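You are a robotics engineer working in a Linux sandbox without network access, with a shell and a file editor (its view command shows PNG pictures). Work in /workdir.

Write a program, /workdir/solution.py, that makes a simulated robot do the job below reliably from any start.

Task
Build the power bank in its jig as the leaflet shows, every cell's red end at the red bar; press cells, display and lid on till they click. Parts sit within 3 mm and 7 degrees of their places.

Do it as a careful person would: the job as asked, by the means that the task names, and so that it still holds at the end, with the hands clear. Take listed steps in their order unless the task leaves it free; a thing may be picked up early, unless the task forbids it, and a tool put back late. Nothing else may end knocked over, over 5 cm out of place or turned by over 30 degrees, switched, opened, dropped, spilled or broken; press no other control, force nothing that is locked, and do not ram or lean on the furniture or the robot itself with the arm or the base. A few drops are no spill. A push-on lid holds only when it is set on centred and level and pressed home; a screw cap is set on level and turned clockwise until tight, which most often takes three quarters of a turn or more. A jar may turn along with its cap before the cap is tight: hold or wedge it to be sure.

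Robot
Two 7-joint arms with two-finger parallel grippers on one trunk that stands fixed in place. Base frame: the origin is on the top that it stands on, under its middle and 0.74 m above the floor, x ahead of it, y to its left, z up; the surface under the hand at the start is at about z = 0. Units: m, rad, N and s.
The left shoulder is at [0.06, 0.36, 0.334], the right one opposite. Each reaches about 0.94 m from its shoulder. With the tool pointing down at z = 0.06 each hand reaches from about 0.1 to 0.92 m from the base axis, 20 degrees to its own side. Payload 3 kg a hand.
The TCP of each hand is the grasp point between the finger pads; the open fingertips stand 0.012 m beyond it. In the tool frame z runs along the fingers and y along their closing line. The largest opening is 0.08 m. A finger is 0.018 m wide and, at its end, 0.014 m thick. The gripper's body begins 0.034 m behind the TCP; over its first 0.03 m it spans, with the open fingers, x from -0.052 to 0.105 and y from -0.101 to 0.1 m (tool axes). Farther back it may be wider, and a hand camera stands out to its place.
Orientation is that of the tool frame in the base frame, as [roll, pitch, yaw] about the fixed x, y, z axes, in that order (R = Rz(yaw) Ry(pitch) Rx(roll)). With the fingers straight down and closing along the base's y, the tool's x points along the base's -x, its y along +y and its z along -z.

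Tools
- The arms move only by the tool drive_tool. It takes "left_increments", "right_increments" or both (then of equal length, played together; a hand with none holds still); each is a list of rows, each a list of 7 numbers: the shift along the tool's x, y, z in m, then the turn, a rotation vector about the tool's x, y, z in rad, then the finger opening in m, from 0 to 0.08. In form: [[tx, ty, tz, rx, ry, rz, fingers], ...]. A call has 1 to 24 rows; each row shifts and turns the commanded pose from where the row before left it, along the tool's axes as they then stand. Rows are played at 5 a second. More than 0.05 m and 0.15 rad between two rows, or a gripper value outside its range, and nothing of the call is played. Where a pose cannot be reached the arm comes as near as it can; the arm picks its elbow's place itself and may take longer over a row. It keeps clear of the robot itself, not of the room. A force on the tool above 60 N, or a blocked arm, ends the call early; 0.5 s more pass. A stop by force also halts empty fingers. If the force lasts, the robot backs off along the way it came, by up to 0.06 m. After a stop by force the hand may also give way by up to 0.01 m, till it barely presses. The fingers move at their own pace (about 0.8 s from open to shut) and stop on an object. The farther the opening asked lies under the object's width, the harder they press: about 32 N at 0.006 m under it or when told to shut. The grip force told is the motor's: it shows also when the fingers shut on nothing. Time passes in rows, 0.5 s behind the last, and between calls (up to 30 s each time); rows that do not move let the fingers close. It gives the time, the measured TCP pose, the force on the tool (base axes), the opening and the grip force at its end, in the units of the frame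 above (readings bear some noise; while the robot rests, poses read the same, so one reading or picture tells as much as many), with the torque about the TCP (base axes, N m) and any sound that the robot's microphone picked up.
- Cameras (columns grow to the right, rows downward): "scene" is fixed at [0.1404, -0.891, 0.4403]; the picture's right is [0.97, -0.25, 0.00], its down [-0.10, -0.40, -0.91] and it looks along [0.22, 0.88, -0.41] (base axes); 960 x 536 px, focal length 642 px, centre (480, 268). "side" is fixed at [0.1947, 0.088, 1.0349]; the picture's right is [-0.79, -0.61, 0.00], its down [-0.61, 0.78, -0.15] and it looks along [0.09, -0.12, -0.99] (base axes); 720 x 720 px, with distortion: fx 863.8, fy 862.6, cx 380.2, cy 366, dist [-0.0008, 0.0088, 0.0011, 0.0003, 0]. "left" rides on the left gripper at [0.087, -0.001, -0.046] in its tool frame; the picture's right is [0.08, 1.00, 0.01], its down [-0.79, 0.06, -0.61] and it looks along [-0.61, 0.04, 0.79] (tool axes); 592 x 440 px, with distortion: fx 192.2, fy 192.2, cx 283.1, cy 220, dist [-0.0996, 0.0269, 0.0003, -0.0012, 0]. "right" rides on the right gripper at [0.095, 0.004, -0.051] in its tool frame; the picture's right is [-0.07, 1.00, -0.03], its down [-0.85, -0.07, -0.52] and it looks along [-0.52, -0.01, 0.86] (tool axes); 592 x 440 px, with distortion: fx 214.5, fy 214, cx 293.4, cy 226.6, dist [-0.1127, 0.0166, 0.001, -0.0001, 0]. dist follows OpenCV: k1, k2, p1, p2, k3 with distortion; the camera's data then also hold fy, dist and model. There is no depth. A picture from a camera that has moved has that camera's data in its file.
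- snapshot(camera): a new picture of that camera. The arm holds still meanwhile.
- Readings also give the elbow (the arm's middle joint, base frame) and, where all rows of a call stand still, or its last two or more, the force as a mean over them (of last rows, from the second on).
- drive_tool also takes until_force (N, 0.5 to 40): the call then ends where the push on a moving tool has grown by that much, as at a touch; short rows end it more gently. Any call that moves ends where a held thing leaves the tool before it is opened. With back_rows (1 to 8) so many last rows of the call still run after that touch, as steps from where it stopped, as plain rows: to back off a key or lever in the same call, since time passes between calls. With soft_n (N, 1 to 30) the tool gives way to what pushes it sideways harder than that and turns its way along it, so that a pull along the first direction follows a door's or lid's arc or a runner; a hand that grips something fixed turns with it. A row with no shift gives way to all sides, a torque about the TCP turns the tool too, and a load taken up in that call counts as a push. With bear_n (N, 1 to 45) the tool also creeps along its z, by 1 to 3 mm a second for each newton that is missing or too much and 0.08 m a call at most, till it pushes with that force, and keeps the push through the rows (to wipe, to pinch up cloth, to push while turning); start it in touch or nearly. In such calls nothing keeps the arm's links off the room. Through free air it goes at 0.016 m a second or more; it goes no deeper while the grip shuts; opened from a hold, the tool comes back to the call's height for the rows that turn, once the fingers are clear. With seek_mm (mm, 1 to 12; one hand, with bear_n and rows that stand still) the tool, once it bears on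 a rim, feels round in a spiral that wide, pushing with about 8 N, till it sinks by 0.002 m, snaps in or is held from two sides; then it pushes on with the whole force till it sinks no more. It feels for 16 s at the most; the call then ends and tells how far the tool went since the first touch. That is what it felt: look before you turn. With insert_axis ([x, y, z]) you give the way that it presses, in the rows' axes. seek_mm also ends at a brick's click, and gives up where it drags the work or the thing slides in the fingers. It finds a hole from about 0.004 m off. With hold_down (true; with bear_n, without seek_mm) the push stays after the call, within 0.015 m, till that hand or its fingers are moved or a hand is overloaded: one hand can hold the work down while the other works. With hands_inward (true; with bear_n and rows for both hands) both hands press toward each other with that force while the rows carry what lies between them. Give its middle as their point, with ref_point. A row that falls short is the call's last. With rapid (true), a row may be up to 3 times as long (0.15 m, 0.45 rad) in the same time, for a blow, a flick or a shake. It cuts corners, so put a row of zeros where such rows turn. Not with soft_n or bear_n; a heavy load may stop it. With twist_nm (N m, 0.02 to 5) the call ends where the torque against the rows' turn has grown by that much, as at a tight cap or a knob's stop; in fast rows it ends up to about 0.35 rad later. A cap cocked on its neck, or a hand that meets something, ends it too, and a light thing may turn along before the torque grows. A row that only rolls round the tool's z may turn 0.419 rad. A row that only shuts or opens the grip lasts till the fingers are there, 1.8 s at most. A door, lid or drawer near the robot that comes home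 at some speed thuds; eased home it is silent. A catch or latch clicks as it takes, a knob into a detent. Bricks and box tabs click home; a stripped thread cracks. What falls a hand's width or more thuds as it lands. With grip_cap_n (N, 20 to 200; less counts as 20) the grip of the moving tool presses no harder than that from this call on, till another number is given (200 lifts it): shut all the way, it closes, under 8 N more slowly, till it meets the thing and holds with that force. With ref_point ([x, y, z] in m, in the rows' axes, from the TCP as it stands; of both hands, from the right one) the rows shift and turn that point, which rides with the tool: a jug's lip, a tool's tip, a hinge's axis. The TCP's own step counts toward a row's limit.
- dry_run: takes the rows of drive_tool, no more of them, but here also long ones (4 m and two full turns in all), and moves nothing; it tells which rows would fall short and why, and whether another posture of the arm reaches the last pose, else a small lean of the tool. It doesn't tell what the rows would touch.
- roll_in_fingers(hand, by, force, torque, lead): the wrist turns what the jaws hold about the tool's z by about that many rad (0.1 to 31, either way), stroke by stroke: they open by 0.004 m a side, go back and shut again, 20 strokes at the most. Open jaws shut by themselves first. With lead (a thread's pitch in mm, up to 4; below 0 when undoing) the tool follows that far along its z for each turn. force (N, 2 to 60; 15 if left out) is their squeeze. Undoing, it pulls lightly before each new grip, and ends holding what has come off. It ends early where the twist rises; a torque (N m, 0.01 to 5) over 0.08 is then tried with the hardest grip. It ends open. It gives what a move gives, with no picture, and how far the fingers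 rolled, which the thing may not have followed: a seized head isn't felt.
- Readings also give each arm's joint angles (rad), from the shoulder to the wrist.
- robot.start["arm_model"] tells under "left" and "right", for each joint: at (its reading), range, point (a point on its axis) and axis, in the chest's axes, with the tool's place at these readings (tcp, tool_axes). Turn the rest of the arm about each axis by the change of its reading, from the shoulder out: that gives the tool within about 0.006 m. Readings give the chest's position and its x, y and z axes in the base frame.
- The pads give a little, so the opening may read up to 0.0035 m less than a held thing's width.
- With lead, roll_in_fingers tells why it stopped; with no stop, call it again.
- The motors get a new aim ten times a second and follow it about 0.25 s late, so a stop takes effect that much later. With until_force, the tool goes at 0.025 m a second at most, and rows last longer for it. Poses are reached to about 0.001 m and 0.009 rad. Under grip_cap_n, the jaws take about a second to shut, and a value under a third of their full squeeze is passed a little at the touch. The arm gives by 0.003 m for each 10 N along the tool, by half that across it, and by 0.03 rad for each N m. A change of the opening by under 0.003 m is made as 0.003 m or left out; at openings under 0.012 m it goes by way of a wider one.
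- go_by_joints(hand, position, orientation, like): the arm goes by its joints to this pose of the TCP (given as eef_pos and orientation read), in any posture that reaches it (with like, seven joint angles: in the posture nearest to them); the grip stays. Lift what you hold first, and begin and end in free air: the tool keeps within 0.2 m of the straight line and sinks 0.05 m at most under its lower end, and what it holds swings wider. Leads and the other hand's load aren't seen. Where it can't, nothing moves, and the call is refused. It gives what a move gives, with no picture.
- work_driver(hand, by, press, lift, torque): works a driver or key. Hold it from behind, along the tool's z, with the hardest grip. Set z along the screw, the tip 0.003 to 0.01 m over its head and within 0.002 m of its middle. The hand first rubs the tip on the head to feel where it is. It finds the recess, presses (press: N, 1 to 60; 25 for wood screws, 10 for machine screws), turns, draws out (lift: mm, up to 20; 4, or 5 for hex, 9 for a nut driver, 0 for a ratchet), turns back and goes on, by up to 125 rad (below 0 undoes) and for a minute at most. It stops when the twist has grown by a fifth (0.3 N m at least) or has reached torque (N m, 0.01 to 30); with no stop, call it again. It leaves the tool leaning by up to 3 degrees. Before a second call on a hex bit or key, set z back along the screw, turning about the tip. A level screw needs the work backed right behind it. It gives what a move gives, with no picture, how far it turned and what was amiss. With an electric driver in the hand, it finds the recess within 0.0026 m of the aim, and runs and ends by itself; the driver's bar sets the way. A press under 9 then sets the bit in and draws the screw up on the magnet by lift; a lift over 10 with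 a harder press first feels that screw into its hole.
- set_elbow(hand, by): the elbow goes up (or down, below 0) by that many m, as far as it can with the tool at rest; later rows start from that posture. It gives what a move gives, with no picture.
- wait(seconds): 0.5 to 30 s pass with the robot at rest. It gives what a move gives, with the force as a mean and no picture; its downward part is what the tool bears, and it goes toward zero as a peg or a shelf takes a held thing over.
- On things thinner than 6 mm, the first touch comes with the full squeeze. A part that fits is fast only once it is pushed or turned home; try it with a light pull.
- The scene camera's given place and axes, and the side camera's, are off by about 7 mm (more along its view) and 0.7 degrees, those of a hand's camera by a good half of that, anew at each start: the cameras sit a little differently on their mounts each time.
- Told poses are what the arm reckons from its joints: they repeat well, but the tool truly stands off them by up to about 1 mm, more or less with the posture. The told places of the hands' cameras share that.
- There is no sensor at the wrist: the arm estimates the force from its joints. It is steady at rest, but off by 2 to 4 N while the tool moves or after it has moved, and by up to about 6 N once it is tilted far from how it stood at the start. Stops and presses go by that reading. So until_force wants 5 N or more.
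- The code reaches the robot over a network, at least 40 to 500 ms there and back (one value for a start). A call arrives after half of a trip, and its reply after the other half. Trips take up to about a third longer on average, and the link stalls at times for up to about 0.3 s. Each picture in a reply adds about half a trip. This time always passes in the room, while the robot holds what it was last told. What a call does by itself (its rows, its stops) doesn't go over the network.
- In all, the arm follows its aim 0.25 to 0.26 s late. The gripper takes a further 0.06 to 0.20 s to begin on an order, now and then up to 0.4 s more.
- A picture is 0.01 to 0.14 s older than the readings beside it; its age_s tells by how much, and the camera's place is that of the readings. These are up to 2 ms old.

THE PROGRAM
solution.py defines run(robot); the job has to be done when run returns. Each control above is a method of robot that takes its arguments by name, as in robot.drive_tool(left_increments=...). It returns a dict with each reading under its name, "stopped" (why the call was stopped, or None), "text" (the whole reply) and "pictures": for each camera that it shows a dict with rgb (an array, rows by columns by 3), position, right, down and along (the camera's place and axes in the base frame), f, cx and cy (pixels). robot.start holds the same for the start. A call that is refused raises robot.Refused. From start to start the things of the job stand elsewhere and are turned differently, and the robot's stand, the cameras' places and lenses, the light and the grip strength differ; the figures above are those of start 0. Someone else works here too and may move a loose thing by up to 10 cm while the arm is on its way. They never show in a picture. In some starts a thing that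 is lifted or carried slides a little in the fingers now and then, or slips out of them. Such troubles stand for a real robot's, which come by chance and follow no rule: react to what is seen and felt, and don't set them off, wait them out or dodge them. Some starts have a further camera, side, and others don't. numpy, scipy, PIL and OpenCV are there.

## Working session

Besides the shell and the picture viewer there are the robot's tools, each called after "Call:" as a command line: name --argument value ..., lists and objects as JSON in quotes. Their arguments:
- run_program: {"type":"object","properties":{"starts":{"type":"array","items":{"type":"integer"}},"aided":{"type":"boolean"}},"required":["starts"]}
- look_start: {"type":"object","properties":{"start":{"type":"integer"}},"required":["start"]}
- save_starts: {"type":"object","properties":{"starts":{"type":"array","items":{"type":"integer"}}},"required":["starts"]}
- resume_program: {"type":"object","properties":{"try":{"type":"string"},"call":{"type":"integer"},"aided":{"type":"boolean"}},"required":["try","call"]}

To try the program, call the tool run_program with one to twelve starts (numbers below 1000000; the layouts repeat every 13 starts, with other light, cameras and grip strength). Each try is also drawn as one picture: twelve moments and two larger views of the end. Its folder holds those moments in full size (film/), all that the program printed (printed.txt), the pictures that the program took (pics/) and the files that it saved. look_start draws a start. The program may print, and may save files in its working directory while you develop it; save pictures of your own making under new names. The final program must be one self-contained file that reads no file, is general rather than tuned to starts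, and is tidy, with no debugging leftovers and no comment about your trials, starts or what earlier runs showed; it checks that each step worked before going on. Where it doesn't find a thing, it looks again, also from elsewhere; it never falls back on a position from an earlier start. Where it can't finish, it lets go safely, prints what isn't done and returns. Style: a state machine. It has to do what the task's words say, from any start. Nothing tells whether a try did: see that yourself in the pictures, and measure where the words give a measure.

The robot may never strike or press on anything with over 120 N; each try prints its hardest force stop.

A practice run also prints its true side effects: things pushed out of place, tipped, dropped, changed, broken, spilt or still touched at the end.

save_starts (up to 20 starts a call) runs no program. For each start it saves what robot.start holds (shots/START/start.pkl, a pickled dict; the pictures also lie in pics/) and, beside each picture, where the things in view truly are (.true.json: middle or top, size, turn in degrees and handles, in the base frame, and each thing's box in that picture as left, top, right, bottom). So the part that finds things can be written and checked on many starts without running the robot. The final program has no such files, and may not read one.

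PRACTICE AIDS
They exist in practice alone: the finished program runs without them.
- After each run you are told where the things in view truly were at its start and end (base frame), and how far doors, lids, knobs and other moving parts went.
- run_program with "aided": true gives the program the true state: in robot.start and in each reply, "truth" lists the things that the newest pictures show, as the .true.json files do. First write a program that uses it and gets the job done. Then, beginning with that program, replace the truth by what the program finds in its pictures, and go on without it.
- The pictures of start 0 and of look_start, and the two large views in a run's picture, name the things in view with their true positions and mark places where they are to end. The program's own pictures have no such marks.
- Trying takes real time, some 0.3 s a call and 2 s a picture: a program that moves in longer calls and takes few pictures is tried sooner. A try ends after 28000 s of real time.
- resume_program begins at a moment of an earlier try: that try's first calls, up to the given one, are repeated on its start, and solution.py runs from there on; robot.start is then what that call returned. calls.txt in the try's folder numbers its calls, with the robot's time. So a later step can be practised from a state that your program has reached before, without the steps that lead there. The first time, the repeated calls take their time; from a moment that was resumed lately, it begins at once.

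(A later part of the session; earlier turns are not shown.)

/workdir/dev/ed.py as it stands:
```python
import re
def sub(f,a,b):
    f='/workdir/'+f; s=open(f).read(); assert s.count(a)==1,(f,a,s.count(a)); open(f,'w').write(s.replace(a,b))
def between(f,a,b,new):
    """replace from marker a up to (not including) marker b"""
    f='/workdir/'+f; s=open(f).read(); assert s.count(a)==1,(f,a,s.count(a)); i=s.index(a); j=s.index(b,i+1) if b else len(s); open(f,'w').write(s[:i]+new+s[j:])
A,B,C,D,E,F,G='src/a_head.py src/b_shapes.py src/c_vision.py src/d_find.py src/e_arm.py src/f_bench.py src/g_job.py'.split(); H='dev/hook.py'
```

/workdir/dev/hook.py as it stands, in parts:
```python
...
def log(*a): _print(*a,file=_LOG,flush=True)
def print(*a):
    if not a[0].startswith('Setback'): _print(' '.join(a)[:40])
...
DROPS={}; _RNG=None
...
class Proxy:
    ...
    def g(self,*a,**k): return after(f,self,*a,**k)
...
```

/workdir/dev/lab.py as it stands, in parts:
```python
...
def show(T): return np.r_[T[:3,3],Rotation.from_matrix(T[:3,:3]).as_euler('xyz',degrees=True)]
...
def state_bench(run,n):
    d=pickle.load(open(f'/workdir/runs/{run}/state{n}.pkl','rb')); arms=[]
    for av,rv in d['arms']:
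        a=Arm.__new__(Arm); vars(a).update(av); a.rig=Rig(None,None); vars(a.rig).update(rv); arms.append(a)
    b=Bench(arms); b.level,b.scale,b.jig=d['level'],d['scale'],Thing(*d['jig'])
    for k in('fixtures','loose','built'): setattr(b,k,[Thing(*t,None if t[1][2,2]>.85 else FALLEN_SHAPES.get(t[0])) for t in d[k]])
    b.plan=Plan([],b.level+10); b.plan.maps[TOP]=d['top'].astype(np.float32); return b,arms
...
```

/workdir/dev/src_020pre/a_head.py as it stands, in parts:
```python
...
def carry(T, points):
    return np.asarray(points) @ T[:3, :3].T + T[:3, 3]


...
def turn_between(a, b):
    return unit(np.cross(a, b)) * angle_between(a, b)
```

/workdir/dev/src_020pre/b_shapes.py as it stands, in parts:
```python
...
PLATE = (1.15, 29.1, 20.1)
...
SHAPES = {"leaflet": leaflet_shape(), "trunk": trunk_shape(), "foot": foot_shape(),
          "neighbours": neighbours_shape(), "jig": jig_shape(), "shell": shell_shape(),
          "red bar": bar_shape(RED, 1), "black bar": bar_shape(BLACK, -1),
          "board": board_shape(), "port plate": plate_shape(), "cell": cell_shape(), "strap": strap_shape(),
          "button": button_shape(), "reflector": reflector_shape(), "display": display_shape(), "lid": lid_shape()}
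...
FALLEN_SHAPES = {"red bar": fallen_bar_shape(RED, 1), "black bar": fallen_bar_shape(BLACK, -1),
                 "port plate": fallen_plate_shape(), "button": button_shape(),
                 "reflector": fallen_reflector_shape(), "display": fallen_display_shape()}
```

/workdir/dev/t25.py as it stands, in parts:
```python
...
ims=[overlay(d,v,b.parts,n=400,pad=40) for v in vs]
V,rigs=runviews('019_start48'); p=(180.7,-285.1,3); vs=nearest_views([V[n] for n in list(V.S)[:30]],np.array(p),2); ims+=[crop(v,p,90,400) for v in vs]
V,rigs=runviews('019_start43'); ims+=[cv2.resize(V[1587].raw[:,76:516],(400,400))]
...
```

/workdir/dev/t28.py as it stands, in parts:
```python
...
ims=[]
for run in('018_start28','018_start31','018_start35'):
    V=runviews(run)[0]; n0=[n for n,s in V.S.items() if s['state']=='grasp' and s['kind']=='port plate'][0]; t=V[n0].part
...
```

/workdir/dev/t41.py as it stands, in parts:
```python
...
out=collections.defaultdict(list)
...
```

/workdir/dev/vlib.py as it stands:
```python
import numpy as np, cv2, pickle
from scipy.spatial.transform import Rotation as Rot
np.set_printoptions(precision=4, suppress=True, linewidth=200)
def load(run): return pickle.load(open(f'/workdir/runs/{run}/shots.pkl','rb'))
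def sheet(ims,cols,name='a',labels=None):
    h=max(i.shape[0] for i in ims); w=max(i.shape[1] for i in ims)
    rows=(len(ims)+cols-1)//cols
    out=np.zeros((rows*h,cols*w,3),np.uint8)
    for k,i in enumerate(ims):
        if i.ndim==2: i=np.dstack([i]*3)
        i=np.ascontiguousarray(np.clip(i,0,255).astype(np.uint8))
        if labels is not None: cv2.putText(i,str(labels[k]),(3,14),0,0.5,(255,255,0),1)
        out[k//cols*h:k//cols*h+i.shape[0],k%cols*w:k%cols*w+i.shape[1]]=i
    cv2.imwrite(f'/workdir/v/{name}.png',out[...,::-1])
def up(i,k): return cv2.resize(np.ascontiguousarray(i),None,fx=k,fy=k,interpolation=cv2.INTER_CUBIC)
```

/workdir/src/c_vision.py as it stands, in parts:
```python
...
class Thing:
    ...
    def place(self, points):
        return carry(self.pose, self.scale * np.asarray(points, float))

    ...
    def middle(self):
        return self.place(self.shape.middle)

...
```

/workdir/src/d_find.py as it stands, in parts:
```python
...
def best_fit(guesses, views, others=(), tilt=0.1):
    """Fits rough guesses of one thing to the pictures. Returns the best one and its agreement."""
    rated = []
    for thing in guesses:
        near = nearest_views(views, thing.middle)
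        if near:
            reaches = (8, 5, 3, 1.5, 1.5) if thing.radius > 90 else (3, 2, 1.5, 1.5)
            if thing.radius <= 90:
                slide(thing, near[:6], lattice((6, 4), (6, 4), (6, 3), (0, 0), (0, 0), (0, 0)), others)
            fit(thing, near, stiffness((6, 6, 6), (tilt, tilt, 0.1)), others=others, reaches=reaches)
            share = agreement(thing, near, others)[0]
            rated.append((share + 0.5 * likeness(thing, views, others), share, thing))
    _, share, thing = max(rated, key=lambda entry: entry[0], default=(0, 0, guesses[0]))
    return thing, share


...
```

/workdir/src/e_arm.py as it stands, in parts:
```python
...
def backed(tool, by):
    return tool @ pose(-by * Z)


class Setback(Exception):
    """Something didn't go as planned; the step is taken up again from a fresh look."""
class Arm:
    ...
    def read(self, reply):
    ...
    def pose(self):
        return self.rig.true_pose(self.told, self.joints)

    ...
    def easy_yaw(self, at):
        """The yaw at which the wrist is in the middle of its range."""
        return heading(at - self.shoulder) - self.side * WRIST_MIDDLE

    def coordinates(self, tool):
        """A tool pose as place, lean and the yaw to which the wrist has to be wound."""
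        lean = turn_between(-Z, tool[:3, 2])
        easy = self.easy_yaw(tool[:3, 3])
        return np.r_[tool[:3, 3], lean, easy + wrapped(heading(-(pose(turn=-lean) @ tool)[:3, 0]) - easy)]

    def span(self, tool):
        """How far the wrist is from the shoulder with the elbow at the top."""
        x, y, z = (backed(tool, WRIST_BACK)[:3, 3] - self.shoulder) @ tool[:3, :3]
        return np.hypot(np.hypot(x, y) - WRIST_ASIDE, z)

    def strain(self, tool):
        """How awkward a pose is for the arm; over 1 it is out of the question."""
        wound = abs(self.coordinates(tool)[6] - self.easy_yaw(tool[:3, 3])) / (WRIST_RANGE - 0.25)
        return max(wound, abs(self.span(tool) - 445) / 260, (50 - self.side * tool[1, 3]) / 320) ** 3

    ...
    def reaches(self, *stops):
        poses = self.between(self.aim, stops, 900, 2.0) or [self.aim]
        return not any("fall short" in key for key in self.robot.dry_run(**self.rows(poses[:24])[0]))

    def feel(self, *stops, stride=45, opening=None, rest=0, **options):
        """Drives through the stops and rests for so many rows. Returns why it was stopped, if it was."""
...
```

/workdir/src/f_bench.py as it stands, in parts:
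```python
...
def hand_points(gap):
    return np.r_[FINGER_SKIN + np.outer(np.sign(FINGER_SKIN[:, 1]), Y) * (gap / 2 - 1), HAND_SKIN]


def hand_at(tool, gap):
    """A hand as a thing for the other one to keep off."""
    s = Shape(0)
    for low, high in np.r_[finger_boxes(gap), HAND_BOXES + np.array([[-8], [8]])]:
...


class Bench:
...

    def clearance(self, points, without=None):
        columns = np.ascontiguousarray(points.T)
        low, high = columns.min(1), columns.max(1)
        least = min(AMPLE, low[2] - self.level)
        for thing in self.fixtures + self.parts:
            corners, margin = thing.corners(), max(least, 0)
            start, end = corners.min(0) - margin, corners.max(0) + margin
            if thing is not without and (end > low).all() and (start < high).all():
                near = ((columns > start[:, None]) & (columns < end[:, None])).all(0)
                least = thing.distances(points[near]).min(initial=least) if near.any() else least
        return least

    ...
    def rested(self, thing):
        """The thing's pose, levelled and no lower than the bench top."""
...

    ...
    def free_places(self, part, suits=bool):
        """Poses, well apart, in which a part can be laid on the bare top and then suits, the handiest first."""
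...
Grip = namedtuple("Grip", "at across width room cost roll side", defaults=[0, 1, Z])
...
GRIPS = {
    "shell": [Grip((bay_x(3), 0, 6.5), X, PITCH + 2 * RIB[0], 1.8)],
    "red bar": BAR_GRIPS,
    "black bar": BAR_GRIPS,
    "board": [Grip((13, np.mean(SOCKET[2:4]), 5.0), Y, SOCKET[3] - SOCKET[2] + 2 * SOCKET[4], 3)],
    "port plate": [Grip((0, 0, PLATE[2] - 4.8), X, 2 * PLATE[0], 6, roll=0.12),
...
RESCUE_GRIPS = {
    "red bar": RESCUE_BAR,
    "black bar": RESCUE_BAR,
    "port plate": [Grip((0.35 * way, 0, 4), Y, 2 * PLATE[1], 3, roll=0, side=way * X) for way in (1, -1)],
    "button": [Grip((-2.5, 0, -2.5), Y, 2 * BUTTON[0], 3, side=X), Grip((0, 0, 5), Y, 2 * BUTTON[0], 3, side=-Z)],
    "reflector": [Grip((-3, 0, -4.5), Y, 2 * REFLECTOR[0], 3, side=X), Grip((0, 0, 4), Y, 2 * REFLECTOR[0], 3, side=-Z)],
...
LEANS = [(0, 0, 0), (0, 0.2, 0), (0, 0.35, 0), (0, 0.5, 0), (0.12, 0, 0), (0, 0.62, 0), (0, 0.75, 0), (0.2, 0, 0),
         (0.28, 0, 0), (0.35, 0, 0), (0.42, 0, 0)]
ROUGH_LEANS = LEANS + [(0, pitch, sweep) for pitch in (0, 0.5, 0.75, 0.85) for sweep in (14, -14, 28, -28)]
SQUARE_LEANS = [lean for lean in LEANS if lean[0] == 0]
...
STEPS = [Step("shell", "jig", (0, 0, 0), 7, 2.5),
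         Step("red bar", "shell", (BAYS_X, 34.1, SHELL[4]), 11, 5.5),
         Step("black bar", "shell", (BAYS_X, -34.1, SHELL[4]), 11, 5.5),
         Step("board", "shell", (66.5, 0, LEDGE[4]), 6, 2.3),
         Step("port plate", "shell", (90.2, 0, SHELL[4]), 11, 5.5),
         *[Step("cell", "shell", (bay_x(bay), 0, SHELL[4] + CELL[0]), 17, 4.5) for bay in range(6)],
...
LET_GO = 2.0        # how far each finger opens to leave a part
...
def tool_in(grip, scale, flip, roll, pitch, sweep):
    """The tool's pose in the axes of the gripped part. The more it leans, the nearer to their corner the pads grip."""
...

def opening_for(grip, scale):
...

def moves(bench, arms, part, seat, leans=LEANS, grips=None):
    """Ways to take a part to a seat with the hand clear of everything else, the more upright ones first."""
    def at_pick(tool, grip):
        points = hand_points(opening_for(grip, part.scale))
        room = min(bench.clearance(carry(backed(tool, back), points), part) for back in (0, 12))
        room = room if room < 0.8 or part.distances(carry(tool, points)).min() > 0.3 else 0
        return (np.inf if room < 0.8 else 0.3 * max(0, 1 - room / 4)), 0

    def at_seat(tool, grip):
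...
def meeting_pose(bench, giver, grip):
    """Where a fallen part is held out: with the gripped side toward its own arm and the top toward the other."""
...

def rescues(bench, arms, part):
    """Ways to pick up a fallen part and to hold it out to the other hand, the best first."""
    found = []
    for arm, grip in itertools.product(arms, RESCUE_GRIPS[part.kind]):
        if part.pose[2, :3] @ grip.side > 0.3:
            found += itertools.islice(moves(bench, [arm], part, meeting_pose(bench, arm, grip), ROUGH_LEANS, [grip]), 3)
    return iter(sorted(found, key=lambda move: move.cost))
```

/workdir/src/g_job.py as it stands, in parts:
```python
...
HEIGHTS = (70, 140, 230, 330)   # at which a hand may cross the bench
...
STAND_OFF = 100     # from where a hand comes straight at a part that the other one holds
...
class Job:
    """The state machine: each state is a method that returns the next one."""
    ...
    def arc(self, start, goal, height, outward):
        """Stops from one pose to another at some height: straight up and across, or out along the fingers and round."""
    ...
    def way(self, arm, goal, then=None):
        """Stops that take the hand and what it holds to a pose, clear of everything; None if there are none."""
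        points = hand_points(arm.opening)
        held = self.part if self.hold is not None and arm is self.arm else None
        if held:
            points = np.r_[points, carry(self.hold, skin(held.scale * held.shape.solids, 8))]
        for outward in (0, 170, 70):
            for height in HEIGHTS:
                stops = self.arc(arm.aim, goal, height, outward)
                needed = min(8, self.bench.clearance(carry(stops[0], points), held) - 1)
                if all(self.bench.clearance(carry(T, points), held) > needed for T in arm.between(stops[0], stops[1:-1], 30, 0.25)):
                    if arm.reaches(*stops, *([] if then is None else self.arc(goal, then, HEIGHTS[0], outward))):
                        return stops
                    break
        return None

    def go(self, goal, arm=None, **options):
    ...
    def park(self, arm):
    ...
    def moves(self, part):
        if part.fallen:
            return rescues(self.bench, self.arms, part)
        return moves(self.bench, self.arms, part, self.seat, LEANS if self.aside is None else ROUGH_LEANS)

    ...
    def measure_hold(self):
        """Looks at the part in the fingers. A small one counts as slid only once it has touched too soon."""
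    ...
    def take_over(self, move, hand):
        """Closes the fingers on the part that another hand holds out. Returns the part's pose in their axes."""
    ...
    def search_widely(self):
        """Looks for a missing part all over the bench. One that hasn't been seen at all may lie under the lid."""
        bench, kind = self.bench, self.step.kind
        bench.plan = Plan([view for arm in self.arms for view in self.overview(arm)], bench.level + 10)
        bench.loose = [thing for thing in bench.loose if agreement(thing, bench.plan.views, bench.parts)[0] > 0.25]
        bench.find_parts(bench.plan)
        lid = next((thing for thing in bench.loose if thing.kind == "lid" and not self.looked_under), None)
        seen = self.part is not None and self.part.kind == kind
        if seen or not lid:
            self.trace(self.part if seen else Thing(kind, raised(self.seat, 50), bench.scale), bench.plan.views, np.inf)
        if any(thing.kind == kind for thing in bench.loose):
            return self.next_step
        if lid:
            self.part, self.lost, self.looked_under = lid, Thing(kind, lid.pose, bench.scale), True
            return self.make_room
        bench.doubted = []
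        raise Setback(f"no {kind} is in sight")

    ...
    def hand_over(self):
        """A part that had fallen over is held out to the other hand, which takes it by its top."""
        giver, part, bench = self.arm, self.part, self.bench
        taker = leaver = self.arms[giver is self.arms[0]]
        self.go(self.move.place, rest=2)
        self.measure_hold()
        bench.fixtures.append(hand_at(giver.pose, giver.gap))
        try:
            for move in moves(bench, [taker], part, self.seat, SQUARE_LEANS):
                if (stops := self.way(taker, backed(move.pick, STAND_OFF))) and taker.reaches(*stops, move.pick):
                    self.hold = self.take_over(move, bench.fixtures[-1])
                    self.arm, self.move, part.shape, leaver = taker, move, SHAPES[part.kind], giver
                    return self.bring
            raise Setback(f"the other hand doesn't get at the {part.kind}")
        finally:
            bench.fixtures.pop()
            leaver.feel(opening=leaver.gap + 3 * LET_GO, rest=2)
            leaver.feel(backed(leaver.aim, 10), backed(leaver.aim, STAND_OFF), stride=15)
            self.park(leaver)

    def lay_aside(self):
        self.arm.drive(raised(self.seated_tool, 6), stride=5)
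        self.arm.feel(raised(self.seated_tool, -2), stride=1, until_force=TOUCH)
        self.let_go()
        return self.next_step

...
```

```bash
cd /workdir && cat > /tmp/e.py <<'E'
exec(open('/workdir/dev/ed.py').read())
sub(G,'''        bench.doubted = []
''','''        bench.doubted, self.looked_under = [], False
''')
E
python /tmp/e.py; cd dev; ls ../runs/018_start31/state* | head -3; cat > t42.py <<'E'
exec(open('lab.py').read())
r='018_start31'; st=sorted(int(f.split('state')[-1][:-4]) for f in glob.glob(f'/workdir/runs/{r}/state*'))
left={}
for n in st: left[pickle.load(open(f'/workdir/runs/{r}/state{n}.pkl','rb'))['left']]=n
for i,step in enumerate(STEPS):
    if step.kind not in RESCUE_GRIPS or step.kind=='black bar': continue
    b,arms=state_bench(r,left[len(STEPS)-i]); t=[x for x in b.loose if x.kind==step.kind][0]
    seat=next(x for x in b.parts if x.kind==step.base).pose@pose(b.scale*np.array(step.at))
    at=next(b.free_places(t))
    for side in {tuple(g.side) for g in RESCUE_GRIPS[t.kind]}:
        t.shape=FALLEN_SHAPES[t.kind]; t.pose=at@pose((0,0,-30),turn_between(np.array(side)+1e-6*X,Z)); t.pose=b.rested(t)
        t0=time.time(); M=list(rescues(b,arms,t)); print(t.kind,np.array(side),t.middle,len(M),f'{time.time()-t0:.1f}s'); lying=t.pose
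        for m in M[:4]:
            t.pose=m.place@m.hold; b.fixtures.append(hand_at(m.place,m.grip.width*t.scale)); tk=arms[m.arm is arms[0]]
            k=next(moves(b,[tk],t,seat,SQUARE_LEANS),None); b.fixtures.pop(); t.pose=lying
            print('    ',m.arm.name,f'{m.cost:.1f}',np.array(m.grip.at),m.arm.coordinates(m.pick)[[3,4,6]],m.arm.coordinates(m.place)[[3,4,6]],'->',k and (f'{k.cost:.1f}',np.array(k.grip.at),tk.coordinates(k.pick)[[3,4,6]],tk.coordinates(k.place)[[3,4,6]]))
E
python t42.py | sed 's/array//g'
```

```text
../runs/018_start31/state118.pkl
../runs/018_start31/state149.pkl
../runs/018_start31/state185.pkl
red bar [-0. -1. -0.] [427.3  364.05  -6.95] 18 0.3s
     left 2.1 [45.   -0.35  8.5 ] [-0.   -0.   -0.16] [-0.79 -0.   -3.14] -> None
     left 2.3 [-45.    -0.35   8.5 ] [-0.   -0.   -0.16] [-0.79 -0.   -3.14] -> None
     left 2.9 [-45.    -0.35   8.5 ] [-0.  -0.  -3.3] [-0.79 -0.   -0.  ] -> None
     left 2.9 [45.   -0.35  8.5 ] [-0.  -0.  -3.3] [-0.79 -0.   -0.  ] -> None
red bar [0. 1. 0.] [424.7  347.92  -6.95] 18 0.3s
     left 2.0 [45.    0.35  8.5 ] [-0.   -0.   -0.16] [-0.79 -0.   -0.  ] -> None
     left 2.4 [-45.     0.35   8.5 ] [-0.   -0.   -0.16] [-0.79 -0.   -0.  ] -> None
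     left 2.8 [45.    0.35  8.5 ] [-0.  -0.  -3.3] [-0.79 -0.   -3.14] -> None
     left 2.9 [-45.     0.35   8.5 ] [-0.  -0.  -3.3] [-0.79 -0.   -3.14] -> None
port plate [1. 0. 0.] [384.34 -12.14  -6.95] 2 0.3s
     right 2.1 [0.35 0.   4.  ] [-0.    0.    3.16] [ 0.79 -0.    1.57] -> None
     left 2.2 [0.35 0.   4.  ] [-0.    0.   -3.13] [-0.79 -0.   -1.57] -> None
port plate [-1. -0. -0.] [403.66 -11.88  -6.95] 2 0.4s
     right 2.1 [-0.35  0.    4.  ] [ 0.   -0.    0.01] [ 0.79 -0.    1.57] -> None
     left 2.2 [-0.35  0.    4.  ] [ 0.   -0.    0.01] [-0.79 -0.   -1.57] -> ('8.7', ([ 0. ,  0. , 14.1]), ([ 1.14, -0.  ,  1.57]), ([0.35, 0.  , 1.58]))
display [0. 1. 0.] [395.14 -16.68   4.31] 3 0.2s
     left 1.8 [ 0.    5.87 -4.5 ] [ 0.   -0.   -1.33] [-0.79 -0.   -1.57] -> None
     left 2.8 [ 0.    5.87 -4.5 ] [ 0.19  0.05 -1.33] [-0.59 -0.   -1.57] -> None
     left 3.7 [ 0.    5.87 -4.5 ] [-0.19 -0.05 -1.33] [-0.99 -0.   -1.57] -> None
display [-0. -1. -0.] [392.86  -7.34   4.31] 3 0.2s
     right 1.7 [ 0.   -5.87 -4.5 ] [ 0.   -0.    1.81] [ 0.79 -0.    1.57] -> None
     right 2.7 [ 0.   -5.87 -4.5 ] [-0.19 -0.05  1.81] [ 0.59 -0.    1.57] -> None
     right 3.5 [ 0.   -5.87 -4.5 ] [0.19 0.05 1.81] [ 0.99 -0.    1.57] -> None
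display [1. 0. 0.] [389.33 -13.15  -1.41] 6 0.1s
     left 1.9 [ 0.92  0.   -4.5 ] [-0.   0.  -2.9] [-0.79 -0.   -1.57] -> ('7.9', ([0., 0., 8.]), ([ 0.99, -0.  ,  1.57]), ([0.2 , 0.  , 1.59]))
     right 2.0 [ 0.92  0.   -4.5 ] [-0.    0.    3.38] [ 0.79 -0.    1.57] -> None
     left 2.9 [ 0.92  0.   -4.5 ] [ 0.05 -0.19 -2.9 ] [-0.59 -0.   -1.57] -> ('9.4', ([0., 0., 8.]), ([ 1.14, -0.  ,  1.57]), ([0.35, 0.01, 1.59]))
     right 3.0 [ 0.92  0.   -4.5 ] [ 0.05 -0.19  3.38] [ 0.59 -0.    1.57] -> None
display [-1. -0. -0.] [398.67 -10.88  -1.41] 6 0.0s
     right 1.9 [-0.92  0.   -4.5 ] [ 0.   -0.    0.24] [ 0.79 -0.    1.57] -> None
     left 2.2 [-0.92  0.   -4.5 ] [ 0.   -0.    0.24] [-0.79 -0.   -1.57] -> ('7.9', ([0., 0., 8.]), ([ 0.99, -0.  ,  1.57]), ([0.2 , 0.  , 1.59]))
     right 2.8 [-0.92  0.   -4.5 ] [-0.05  0.19  0.24] [ 0.59 -0.    1.57] -> None
     left 3.1 [-0.92  0.   -4.5 ] [-0.05  0.19  0.24] [-0.59 -0.   -1.57] -> ('9.4', ([0., 0., 8.]), ([ 1.14, -0.  ,  1.57]), ([0.35, 0.01, 1.59]))
display [-0. -0. -1.] [394.   -12.01  -3.25] 12 0.1s
     right 3.3 [0 0 4] [ 0.   -0.    1.81] [1.57 0.   3.14] -> None
     right 3.3 [0 0 4] [ 0.   -0.    1.81] [1.57 0.   3.14] -> None
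     left 3.4 [0 0 4] [ 0.   -0.   -1.33] [-1.57  0.   -3.14] -> ('9.3', ([0., 0., 8.]), ([1.77, 0.  , 1.57]), ([0.2 , 0.  , 1.59]))
     left 3.4 [0 0 4] [ 0.   -0.   -1.33] [-1.57  0.   -3.14] -> ('9.3', ([0., 0., 8.]), ([ 1.77, -0.  ,  1.57]), ([0.2 , 0.  , 1.59]))
reflector [1. 0. 0.] [389.19 -28.01  -2.22] 6 1.7s
     right 2.0 [-3.   0.  -4.5] [-0.    0.    3.14] [0.77 0.29 1.68] -> None
     left 2.1 [-3.   0.  -4.5] [-0.    0.   -3.14] [-0.77  0.29 -1.68] -> ('7.3', ([0. , 0. , 7.7]), ([ 0.98, -0.06,  1.29]), ([0.2 , 0.  , 1.59]))
     right 3.1 [-3.   0.  -4.5] [ 0.   -0.2   3.14] [ 0.59 -0.    1.57] -> None
     left 3.2 [-3.   0.  -4.5] [ 0.   -0.2  -3.14] [-0.59 -0.   -1.57] -> ('9.0', ([0. , 0. , 7.7]), ([ 1.14, -0.  ,  1.57]), ([0.35, 0.01, 1.59]))
reflector [-0. -0. -1.] [394.   -28.01  -3.25] 6 0.2s
     right 3.3 [0 0 4] [ 0.   -0.    1.31] [1.57 0.   2.62] -> None
     right 3.3 [0 0 4] [ 0.   -0.    1.83] [1.57 0.   2.62] -> None
     right 3.3 [0 0 4] [ 0.   -0.    1.57] [1.57 0.   2.62] -> None
     left 3.5 [0 0 4] [ 0.   -0.   -1.05] [-1.57  0.   -0.26] -> ('8.6', ([0. , 0. , 7.7]), ([1.59, 0.31, 3.08]), ([0.2 , 0.  , 1.59]))
button [1. 0. 0.] [389.58 -32.69  -3.04] 6 0.7s
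     left 2.0 [-2.5  0.  -2.5] [-0.    0.   -2.33] [-0.77  0.29 -1.68] -> ('5.5', ([0. , 0. , 9.2]), ([ 0.98, -0.06,  1.29]), ([ 0.06, -0.19,  0.29]))
     right 2.6 [-2.5  0.  -2.5] [-0.    0.    3.96] [0.77 0.29 1.68] -> ('7.1', ([0. , 0. , 9.2]), ([-1.12, -0.11, -1.27]), ([-0.24, -0.25, -0.76]))
     left 3.1 [-2.5  0.  -2.5] [ 0.15 -0.14 -2.33] [-0.59 -0.   -1.57] -> ('5.6', ([0. , 0. , 7.6]), ([ 1.14, -0.  ,  1.57]), ([ 0.1 , -0.34,  0.29]))
     right 3.5 [-2.5  0.  -2.5] [-0.    0.    0.81] [ 0.46 -1.12  4.24] -> None
button [-0. -0. -1.] [394.   -28.01  -1.62] 6 0.2s
     right 3.3 [0 0 5] [ 0.   -0.    1.86] [1.57 0.   2.62] -> ('9.4', ([0. , 0. , 9.2]), ([-1.2 ,  0.57, -4.05]), ([-0.34, -0.36, -0.76]))
     right 3.3 [0 0 5] [ 0.  -0.   1.6] [1.57 0.   2.62] -> ('9.4', ([0. , 0. , 9.2]), ([-1.2 ,  0.57, -4.05]), ([-0.34, -0.36, -0.76]))
     right 3.3 [0 0 5] [ 0.   -0.    1.34] [1.57 0.   2.62] -> ('9.4', ([0. , 0. , 9.2]), ([-1.2 ,  0.57, -4.05]), ([-0.34, -0.36, -0.76]))
     left 3.5 [0 0 5] [ 0.   -0.   -1.02] [-1.57  0.   -0.26] -> ('3.6', ([0. , 0. , 7.6]), ([1.57, 0.  , 0.79]), ([ 0.  , -0.  ,  1.33]))
```

```bash
cd /workdir && cat > /tmp/e.py <<'E'
exec(open('/workdir/dev/ed.py').read())
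sub(F,'def clearance(self, points, without=None):','def clearance(self, points, without=None, hands=()):')
sub(F,'        for thing in self.fixtures + self.parts:\n','        for thing in (*self.fixtures, *self.parts, *hands):\n')
sub(F,'leans=LEANS, grips=None):','leans=LEANS, grips=None, hands=()):')
sub(F,'points), part) for back in (0, 12))','points), part, hands) for back in (0, 12))')
between(F,'def rescues(',None,'''def takeovers(bench, taker, part, seat, offer):
    """Ways to take a part on to its seat from the hand that holds it out."""
    return moves(bench, [taker], part, seat, SQUARE_LEANS, hands=[hand_at(offer.place, part.scale * offer.grip.width)])


def rescues(bench, arms, part, seat):
    """Ways to pick up a fallen part and to hold it out so that the other hand can take it, the best first."""
    found = []
    for arm, grip in itertools.product(arms, RESCUE_GRIPS[part.kind]):
        if part.pose[2, :3] @ grip.side > 0.3:
            found += itertools.islice(moves(bench, [arm], part, meeting_pose(bench, arm, grip), ROUGH_LEANS, [grip]), 6)
    for offer in sorted(found, key=lambda move: move.cost):
        if any(takeovers(bench, arms[offer.arm is arms[0]], part.at(offer.place @ offer.hold), seat, offer)):
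            yield offer
''')
sub(G,'return rescues(self.bench, self.arms, part)','return rescues(self.bench, self.arms, part, self.seat)')
between(G,'        for outward in (0, 170, 70):','                    if arm.reaches(*stops, *(','''        hands = [hand_at(other.aim, other.gap) for other in self.arms if other is not arm]

        def room(tool):
            return self.bench.clearance(carry(tool, points), held, hands)

        for outward in (0, 170, 70):
            for height in HEIGHTS:
                stops = self.arc(arm.aim, goal, height, outward)
                needed = min(8, room(stops[0]) - 1)
                if all(room(tool) > needed for tool in arm.between(stops[0], stops[1:-1], 30, 0.25)):
''')
between(G,'        giver, part, bench = self.arm, self.part, self.bench','    def lay_aside','''        giver, part = self.arm, self.part
        taker = leaver = self.arms[giver is self.arms[0]]
        self.go(self.move.place, rest=2)
        self.measure_hold()
        try:
            for move in takeovers(self.bench, taker, part, self.seat, self.move._replace(place=giver.pose)):
                if (stops := self.way(taker, backed(move.pick, STAND_OFF))) and taker.reaches(*stops, move.pick):
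                    self.hold = self.take_over(move, hand_at(giver.pose, giver.gap))
                    self.arm, self.move, part.shape, leaver = taker, move, SHAPES[part.kind], giver
                    return self.bring
            raise Setback(f"the other hand doesn't get at the {part.kind}")
        finally:
            leaver.feel(opening=leaver.gap + 3 * LET_GO, rest=2)
            leaver.feel(backed(leaver.aim, 10), backed(leaver.aim, STAND_OFF), stride=15)
            self.park(leaver)

''')
E
python /tmp/e.py; cd dev; python - <<'E'
s=open('t42.py').read()
s=s.replace('M=list(rescues(b,arms,t))','M=list(itertools.islice(rescues(b,arms,t,seat),2))').replace('b.fixtures.append(hand_at(m.place,m.grip.width*t.scale)); ','').replace('moves(b,[tk],t,seat,SQUARE_LEANS),None); b.fixtures.pop();','takeovers(b,tk,t,seat,m),None);').replace("r='018_start31'","r='018_start'+sys.argv[1]")
open('t42.py','w').write(s)
E
python t42.py 31| sed 's/array//g'
```

```text
red bar [-0. -1. -0.] [427.3  364.05  -6.95] 2 0.5s
     left 2.1 [45.   -0.35  8.5 ] [-0.   -0.   -0.16] [-0.79 -0.   -3.14] -> ('2.9', ([-36. ,   0. ,  12.2]), ([ 0.79, -0.  ,  0.  ]), ([ 0.  , -0.  ,  1.59]))
     left 2.3 [-45.    -0.35   8.5 ] [-0.   -0.   -0.16] [-0.79 -0.   -3.14] -> ('2.9', ([36. ,  0. , 12.2]), ([ 0.79, -0.  ,  0.  ]), ([ 0.  , -0.  ,  1.59]))
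red bar [0. 1. 0.] [424.7  347.92  -6.95] 2 0.5s
     left 2.0 [45.    0.35  8.5 ] [-0.   -0.   -0.16] [-0.79 -0.   -0.  ] -> ('3.0', ([-36. ,   0. ,  12.2]), ([ 0.79, -0.  ,  3.14]), ([ 0.  , -0.  ,  1.59]))
     left 2.4 [-45.     0.35   8.5 ] [-0.   -0.   -0.16] [-0.79 -0.   -0.  ] -> ('2.9', ([36. ,  0. , 12.2]), ([ 0.79, -0.  ,  3.14]), ([ 0.  , -0.  ,  1.59]))
port plate [1. 0. 0.] [384.34 -12.14  -6.95] 1 0.4s
     right 2.1 [0.35 0.   4.  ] [-0.    0.    3.16] [ 0.79 -0.    1.57] -> ('8.4', ([ 0. ,  0. , 14.1]), ([-1.14, -0.  , -1.57]), ([-0.35, -0.  , -1.56]))
port plate [-1. -0. -0.] [403.66 -11.88  -6.95] 1 0.4s
     left 2.2 [-0.35  0.    4.  ] [ 0.   -0.    0.01] [-0.79 -0.   -1.57] -> ('8.7', ([ 0. ,  0. , 14.1]), ([ 1.14, -0.  ,  1.57]), ([0.35, 0.  , 1.58]))
display [0. 1. 0.] [395.14 -16.68   4.31] 2 1.4s
     left 3.7 [ 0.    5.87 -4.5 ] [-0.19 -0.05 -1.33] [-0.99 -0.   -1.57] -> ('2.2', ([0., 0., 7.]), ([ 0.79, -0.  ,  3.14]), ([ 0.  , -0.  ,  1.59]))
     left 5.3 [ 0.    5.87 -4.5 ] [-0.34 -0.08 -1.33] [-1.14 -0.   -1.57] -> ('2.2', ([0., 0., 7.]), ([ 0.79, -0.  ,  3.14]), ([ 0.  , -0.  ,  1.59]))
display [-0. -1. -0.] [392.86  -7.34   4.31] 2 1.4s
     right 3.5 [ 0.   -5.87 -4.5 ] [0.19 0.05 1.81] [ 0.99 -0.    1.57] -> ('2.1', ([0., 0., 7.]), ([-0.79, -0.  , -3.14]), ([ 0.  , -0.  , -1.55]))
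     right 5.2 [ 0.   -5.87 -4.5 ] [0.34 0.08 1.81] [ 1.14 -0.    1.57] -> ('2.1', ([0., 0., 7.]), ([-0.79, -0.  , -3.14]), ([ 0.  , -0.  , -1.55]))
display [1. 0. 0.] [389.33 -13.15  -1.41] 2 0.3s
     left 1.9 [ 0.92  0.   -4.5 ] [-0.   0.  -2.9] [-0.79 -0.   -1.57] -> ('7.9', ([0., 0., 8.]), ([ 0.99, -0.  ,  1.57]), ([0.2 , 0.  , 1.59]))
     right 2.0 [ 0.92  0.   -4.5 ] [-0.    0.    3.38] [ 0.79 -0.    1.57] -> ('7.8', ([0., 0., 8.]), ([-0.99, -0.  , -1.57]), ([-0.2 , -0.  , -1.55]))
display [-1. -0. -0.] [398.67 -10.88  -1.41] 2 0.3s
     right 1.9 [-0.92  0.   -4.5 ] [ 0.   -0.    0.24] [ 0.79 -0.    1.57] -> ('7.8', ([0., 0., 8.]), ([-0.99,  0.  , -1.57]), ([-0.2 , -0.  , -1.55]))
     left 2.2 [-0.92  0.   -4.5 ] [ 0.   -0.    0.24] [-0.79 -0.   -1.57] -> ('7.9', ([0., 0., 8.]), ([ 0.99, -0.  ,  1.57]), ([0.2 , 0.  , 1.59]))
display [-0. -0. -1.] [394.   -12.01  -3.25] 2 0.2s
     right 3.3 [0 0 4] [ 0.   -0.    1.81] [1.57 0.   3.14] -> ('3.5', ([0., 0., 7.]), ([-1.57,  0.  , -1.57]), ([ 0.  , -0.  , -1.55]))
     right 3.3 [0 0 4] [ 0.   -0.    1.81] [1.57 0.   3.14] -> ('3.5', ([0., 0., 7.]), ([-1.57,  0.  , -1.57]), ([ 0.  , -0.  , -1.55]))
reflector [1. 0. 0.] [389.19 -28.01  -2.22] 2 4.2s
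     right 2.0 [-3.   0.  -4.5] [-0.    0.    3.14] [0.77 0.29 1.68] -> ('7.1', ([0. , 0. , 7.7]), ([-0.98, -0.06, -1.29]), ([-0.2 , -0.  , -1.55]))
     left 2.1 [-3.   0.  -4.5] [-0.    0.   -3.14] [-0.77  0.29 -1.68] -> ('7.3', ([0. , 0. , 7.7]), ([ 0.98, -0.06,  1.29]), ([0.2 , 0.  , 1.59]))
reflector [-0. -0. -1.] [394.   -28.01  -3.25] 2 1.0s
     right 3.3 [0 0 4] [ 0.   -0.    1.31] [1.57 0.   2.62] -> ('3.6', ([0., 0., 6.]), ([-1.57,  0.  , -1.05]), ([ 0.  , -0.  , -1.55]))
     right 3.3 [0 0 4] [ 0.   -0.    1.83] [1.57 0.   2.62] -> ('3.6', ([0., 0., 6.]), ([-1.57,  0.  , -1.05]), ([ 0.  , -0.  , -1.55]))
button [1. 0. 0.] [389.58 -32.69  -3.04] 2 4.8s
     left 2.0 [-2.5  0.  -2.5] [-0.    0.   -2.33] [-0.77  0.29 -1.68] -> ('5.4', ([0. , 0. , 9.2]), ([ 0.98, -0.06,  1.29]), ([0.05, 0.19, 2.9 ]))
     right 2.6 [-2.5  0.  -2.5] [-0.    0.    3.96] [0.77 0.29 1.68] -> ('5.3', ([0. , 0. , 9.2]), ([-0.98, -0.06, -1.29]), ([-0.1 ,  0.17, -2.59]))
button [-0. -0. -1.] [394.   -28.01  -1.62] 2 1.1s
     right 3.3 [0 0 5] [ 0.   -0.    1.86] [1.57 0.   2.62] -> ('3.5', ([0. , 0. , 7.6]), ([-1.57,  0.  , -2.88]), ([ 0.  , -0.  , -1.55]))
     right 3.3 [0 0 5] [ 0.  -0.   1.6] [1.57 0.   2.62] -> ('3.5', ([0. , 0. , 7.6]), ([-1.57,  0.  , -2.88]), ([ 0.  , -0.  , -1.55]))
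```

```bash
cd /workdir && cat > /tmp/e.py <<'E'
exec(open('/workdir/dev/ed.py').read())
between(F,'    for offer in sorted(found, key=lambda move: move.cost):',None,'''    rated = []
    for offer in sorted(found, key=lambda move: move.cost)[:14]:
        onward = takeovers(bench, arms[offer.arm is arms[0]], part.at(offer.place @ offer.hold), seat, offer)
        rated += [offer._replace(cost=offer.cost + move.cost) for move in itertools.islice(onward, 1)]
    yield from sorted(rated, key=lambda move: move.cost)
''')
sub(F,'[Grip((0.35 * way, 0, 4), Y, 2 * PLATE[1], 3, roll=0, side=way * X) for way in (1, -1)]','[Grip((0.35 * way, 0, z), Y, 2 * PLATE[1], 3, (4 - z) / 7, 0, way * X) for way in (1, -1) for z in (4, -2)]')
E
python /tmp/e.py; cd dev; python t42.py 31| sed 's/array//g' | grep -A2 -E '^(port|refl|butt)'; cat > p2.py <<'E'
PATIENCE=16
def SETUP(job):
    DROPS.update({k:int(_RNG.random()<p) for k,p in {'red bar':.45,'black bar':.5,'port plate':.6,'cell':.7,'strap':.4,'display':.9,'reflector':.9,'button':1,'board':.2,'lid':.2,'shell':.15}.items()})
    give_up=Job.give_up
    def skip(j):
        log('  SKIP',j.step.kind); j.steps.pop(0); j.effort=j.presses=0; j.tried=[]; j.lost=None; return j.next_step
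    def give_up2(j):
        r=give_up(j); return r if j.step.kind in('board','shell') else skip(j)
    Job.give_up=give_up2
E
cat > t43.py <<'E'
exec(open('lab.py').read())
for r in ('019_start48','018_start35'):
  st=sorted(int(f.split('state')[-1][:-4]) for f in glob.glob(f'/workdir/runs/{r}/state*'))
  n=next(n for n in st if pickle.load(open(f'/workdir/runs/{r}/state{n}.pkl','rb'))['left']==4)
  b,arms=state_bench(r,n); step=STEPS[-4]; t=[x for x in b.loose if x.kind==step.kind][0]
  seat=next(x for x in b.parts if x.kind==step.base).pose@pose(b.scale*np.array(step.at))
  print(r,n,show(t.pose),show(seat),[(x.kind,x.middle.round()) for x in b.loose])
  for m in itertools.islice(moves(b,arms,t,seat),4): print('   ',m.arm.name,f'{m.cost:.1f}',m.grip.width,m.arm.coordinates(m.pick)[[3,4,6]],m.arm.span(m.pick),m.arm.coordinates(m.place)[[3,4,6]])
E
python t43.py | sed 's/array//g'; grep -A12 -m1 'step 12' ../runs/019_start48/log.txt | cut -c1-250
```

```text
port plate [1. 0. 0.] [384.34 -12.14  -6.95] 2 0.8s
     right 5.0 [ 0.35  0.   -2.  ] [-0.    0.    3.16] [ 0.79 -0.    1.57] -> ('2.1', ([ 0. ,  0. , 15.3]), ([-0.79, -0.  , -3.14]), ([ 0.  ,  0.  , -3.13]))
     left 5.2 [ 0.35  0.   -2.  ] [-0.    0.   -3.13] [-0.79 -0.   -1.57] -> ('2.2', ([ 0. ,  0. , 15.3]), ([ 0.79, -0.  ,  0.  ]), ([0.  , 0.  , 3.16]))
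port plate [-1. -0. -0.] [403.66 -11.88  -6.95] 2 0.9s
     right 5.1 [-0.35  0.   -2.  ] [ 0.   -0.    0.01] [ 0.79 -0.    1.57] -> ('2.1', ([ 0. ,  0. , 15.3]), ([-0.79, -0.  ,  0.  ]), ([ 0.  ,  0.  , -3.13]))
     left 5.2 [-0.35  0.   -2.  ] [ 0.   -0.    0.01] [-0.79 -0.   -1.57] -> ('2.1', ([ 0. ,  0. , 15.3]), ([ 0.79, -0.  ,  3.14]), ([0.  , 0.  , 3.16]))
--
reflector [1. 0. 0.] [389.19 -28.01  -2.22] 2 16.9s
     right 9.1 [-3.   0.  -4.5] [-0.    0.    3.14] [0.77 0.29 1.68] -> ('7.1', ([0. , 0. , 7.7]), ([-0.98, -0.06, -1.29]), ([-0.2 , -0.  , -1.55]))
     left 9.5 [-3.   0.  -4.5] [-0.    0.   -3.14] [-0.77  0.29 -1.68] -> ('7.3', ([0. , 0. , 7.7]), ([ 0.98, -0.06,  1.29]), ([0.2 , 0.  , 1.59]))
reflector [-0. -0. -1.] [394.   -28.01  -3.25] 2 4.0s
     right 6.9 [0 0 4] [ 0.   -0.    1.31] [1.57 0.   2.62] -> ('3.6', ([0., 0., 6.]), ([-1.57,  0.  , -1.05]), ([ 0.  , -0.  , -1.55]))
     right 6.9 [0 0 4] [ 0.   -0.    1.83] [1.57 0.   2.62] -> ('3.6', ([0., 0., 6.]), ([-1.57,  0.  , -1.05]), ([ 0.  , -0.  , -1.55]))
button [1. 0. 0.] [389.58 -32.69  -3.04] 2 22.6s
     left 6.0 [-2.5  0.  -2.5] [-0.15  0.14 -2.33] [-0.97  0.3  -1.66] -> ('2.1', ([0. , 0. , 7.6]), ([ 0.79, -0.  ,  2.88]), ([ 0.  , -0.  ,  0.55]))
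     right 6.4 [-2.5  0.  -2.5] [-0.15  0.14  3.96] [0.97 0.3  1.66] -> ('2.0', ([0. , 0. , 7.6]), ([-0.79, -0.  , -2.88]), ([ 0.  , -0.  , -1.55]))
button [-0. -0. -1.] [394.   -28.01  -1.62] 2 5.6s
     right 6.8 [0 0 5] [ 0.   -0.    1.86] [1.57 0.   2.62] -> ('3.5', ([0. , 0. , 7.6]), ([-1.57,  0.  , -2.88]), ([ 0.  , -0.  , -1.55]))
     right 6.8 [0 0 5] [ 0.  -0.   1.6] [1.57 0.   2.62] -> ('3.5', ([0. , 0. , 7.6]), ([-1.57,  0.  , -2.88]), ([ 0.  , -0.  , -1.55]))
019_start48 2210 [ 180.7  -285.11   -2.69   -0.     -0.    130.11] [300.73 -45.51  15.12  -0.    -0.   -87.39] [('lid', ([ 460., -285.,   16.])), ('cell', ([143., 200.,   6.])), ('display', ([ 181., -285.,    2.])), ('reflector', ([ 402., -340.,    3.])), ('button', ([392.,  75.,   4.])), ('black bar', ([   2., -248.,   15.])), ('strap', ([426., -44.,  -1.])), ('cell', ([426.,  20.,   6.]))]
018_start35 599 [ 180.92 -285.38   -2.93   -0.      0.    130.33] [300.91 -45.22  15.23   0.    -0.   -85.63] [('lid', ([ 461., -285.,   17.])), ('display', ([ 181., -285.,    2.])), ('reflector', ([ 401., -339.,    2.])), ('button', ([393.,  76.,   4.]))]
== step 12 display call 2210 t 3660
  !! make_room [2210] no hand gets at the display
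  recover -> next_step
== step 12 display call 2211 t 3667
  !! make_room [2211] no hand gets at the display
  recover -> next_step
== step 12 display call 2212 t 3673
  !! make_room [2212] no hand gets at the display
  recover -> next_step
== step 12 display call 2213 t 3680
  !! make_room [2213] no hand gets at the display
  recover -> next_step
== step 12 display call 2214 t 3687
```

```bash
cd /workdir/dev; grep -A22 -m1 'step 12' ../runs/018_start35/log.txt | cut -c1-200; cat > t43.py <<'E'
exec(open('lab.py').read())
r='018_start35'; n=599
b,arms=state_bench(r,n); step=STEPS[-4]; t=[x for x in b.loose if x.kind==step.kind][0]; a=arms[0]
for g in GRIPS['display'][:2]:
  for flip in (1,-1):
    for roll,pitch in [(0,0),(0,.2),(0,-.2),(0,.35),(0,-.35),(0,.5),(0,-.5),(0,.62),(0,-.62),(.2,0),(-.2,0),(.35,0),(-.35,0)]:
        T=t.pose@tool_in(g,t.scale,flip,roll,pitch,0); P=hand_points(opening_for(g,t.scale))
        if a.span(T)>150: print(f'{g.width:.0f} {flip} {roll} {pitch} span {a.span(T):.0f} wound {a.coordinates(T)[6]-a.easy_yaw(T[:3,3]):.2f} strain {a.strain(T):.2f} room {b.clearance(carry(T,P),t):.1f}')
E
python t43.py; diff <(grep -A4 'def strain' src_018/e_arm.py) <(grep -A4 'def strain' ../src/e_arm.py)
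```

```text
== step 12 display call 599 t 941
  make_room -> approach
    sight [603, 606] [ 0.29  0.14  0.09 -0.    0.   -0.04] [0.97 0.97] foot -0.07
    sight [603, 606, 609] [-0.08 -0.1   0.05  0.   -0.    0.03] [0.97 0.97 0.81] foot -0.02
    home 1 [-0.24 -0.16 -0.6   1.04 -3.45  1.36]
  approach right grip 14 at 0 cost 10.1 drop 1.2 [ 183. -283.   16.] [-0.49  0.57  0.7 ] [-0.74  0.12  1.4 ]
    [611] feel [ 0.07  0.03 -0.51] z 15.21 F [-0.5 -0.5  3.9] gap 21.00
  grasp gap-width -1.03 hold [ 10.1   -0.   -15.05 -42.98   0.    90.  ]
  bring hold change [-0.83  0.   -0.    0.    0.   -0.01]
    [619] feel [0.38 0.4  1.55] z 15.24 F [-1.3 -0.5  2.4] gap 12.50
  lay_aside -> next_step
== step 12 display call 621 t 963
    sight [625, 628] [-0.02  0.43  0.07  0.19  0.13  0.25] [0.97 0.97] foot -0.39
    sight [625, 628, 631] [0.01 0.07 0.2  0.   0.   0.01] [0.97 0.97 0.97] foot -0.19
    home 1 [ 0.19 -0.3   0.28  1.84  1.15 -0.85]
  approach right grip 26 at 0 cost 0.5 drop 1.7 [394. -76.  16.] [-0.   -0.    2.98] [-0.   -0.    1.65]
    [633] feel [ 0.7  -0.2  -0.18] z 15.70 F [ 0.2 -0.8 -0.1] gap 31.50
  grasp gap-width -1.16 hold [   0.58    0.    -18.92   -0.      0.01 -180.  ]
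  bring hold change [-0.78  0.   -0.    0.    0.   -0.06]
    home 2 [ 0.01 -0.02  0.31  0.24 -1.09 -2.99]
    [642] feel [ 0.02 -0.02 -0.23] z 35.59 F [-0.1 -0.5  2.8] gap 24.00
    [648] feel [0.51 0.43 5.79] z 38.79 F [ 0.7 -1.7  2. ] gap 0.00
    [649] feel [0.76 0.76 2.3 ] z 38.59 F [ 0.8 -2.5  8.3] gap 0.00
26 1 0 -0.62 span 164 wound 0.95 strain 1.26 room -24.3
26 1 0.35 0 span 151 wound 0.94 strain 1.44 room -48.0
26 1 -0.35 0 span 163 wound 0.93 strain 1.28 room -8.9
26 -1 0 0.62 span 164 wound -2.19 strain 1.26 room -24.3
26 -1 0.35 0 span 163 wound -2.21 strain 1.28 room -8.9
26 -1 -0.35 0 span 151 wound -2.20 strain 1.44 room -48.0
14 1 0 0.35 span 162 wound -0.64 strain 1.30 room -18.6
14 1 0 -0.35 span 152 wound -0.63 strain 1.44 room -47.8
14 1 0 0.5 span 191 wound -0.64 strain 0.94 room -10.0
14 1 0 0.62 span 216 wound -0.64 strain 0.68 room -2.9
14 -1 0 0.35 span 152 wound 2.51 strain 1.44 room -47.8
14 -1 0 -0.35 span 162 wound 2.51 strain 1.30 room 3.5
14 -1 0 -0.5 span 191 wound 2.51 strain 0.94 room -9.4
14 -1 0 -0.62 span 216 wound 2.51 strain 0.88 room -22.8
```

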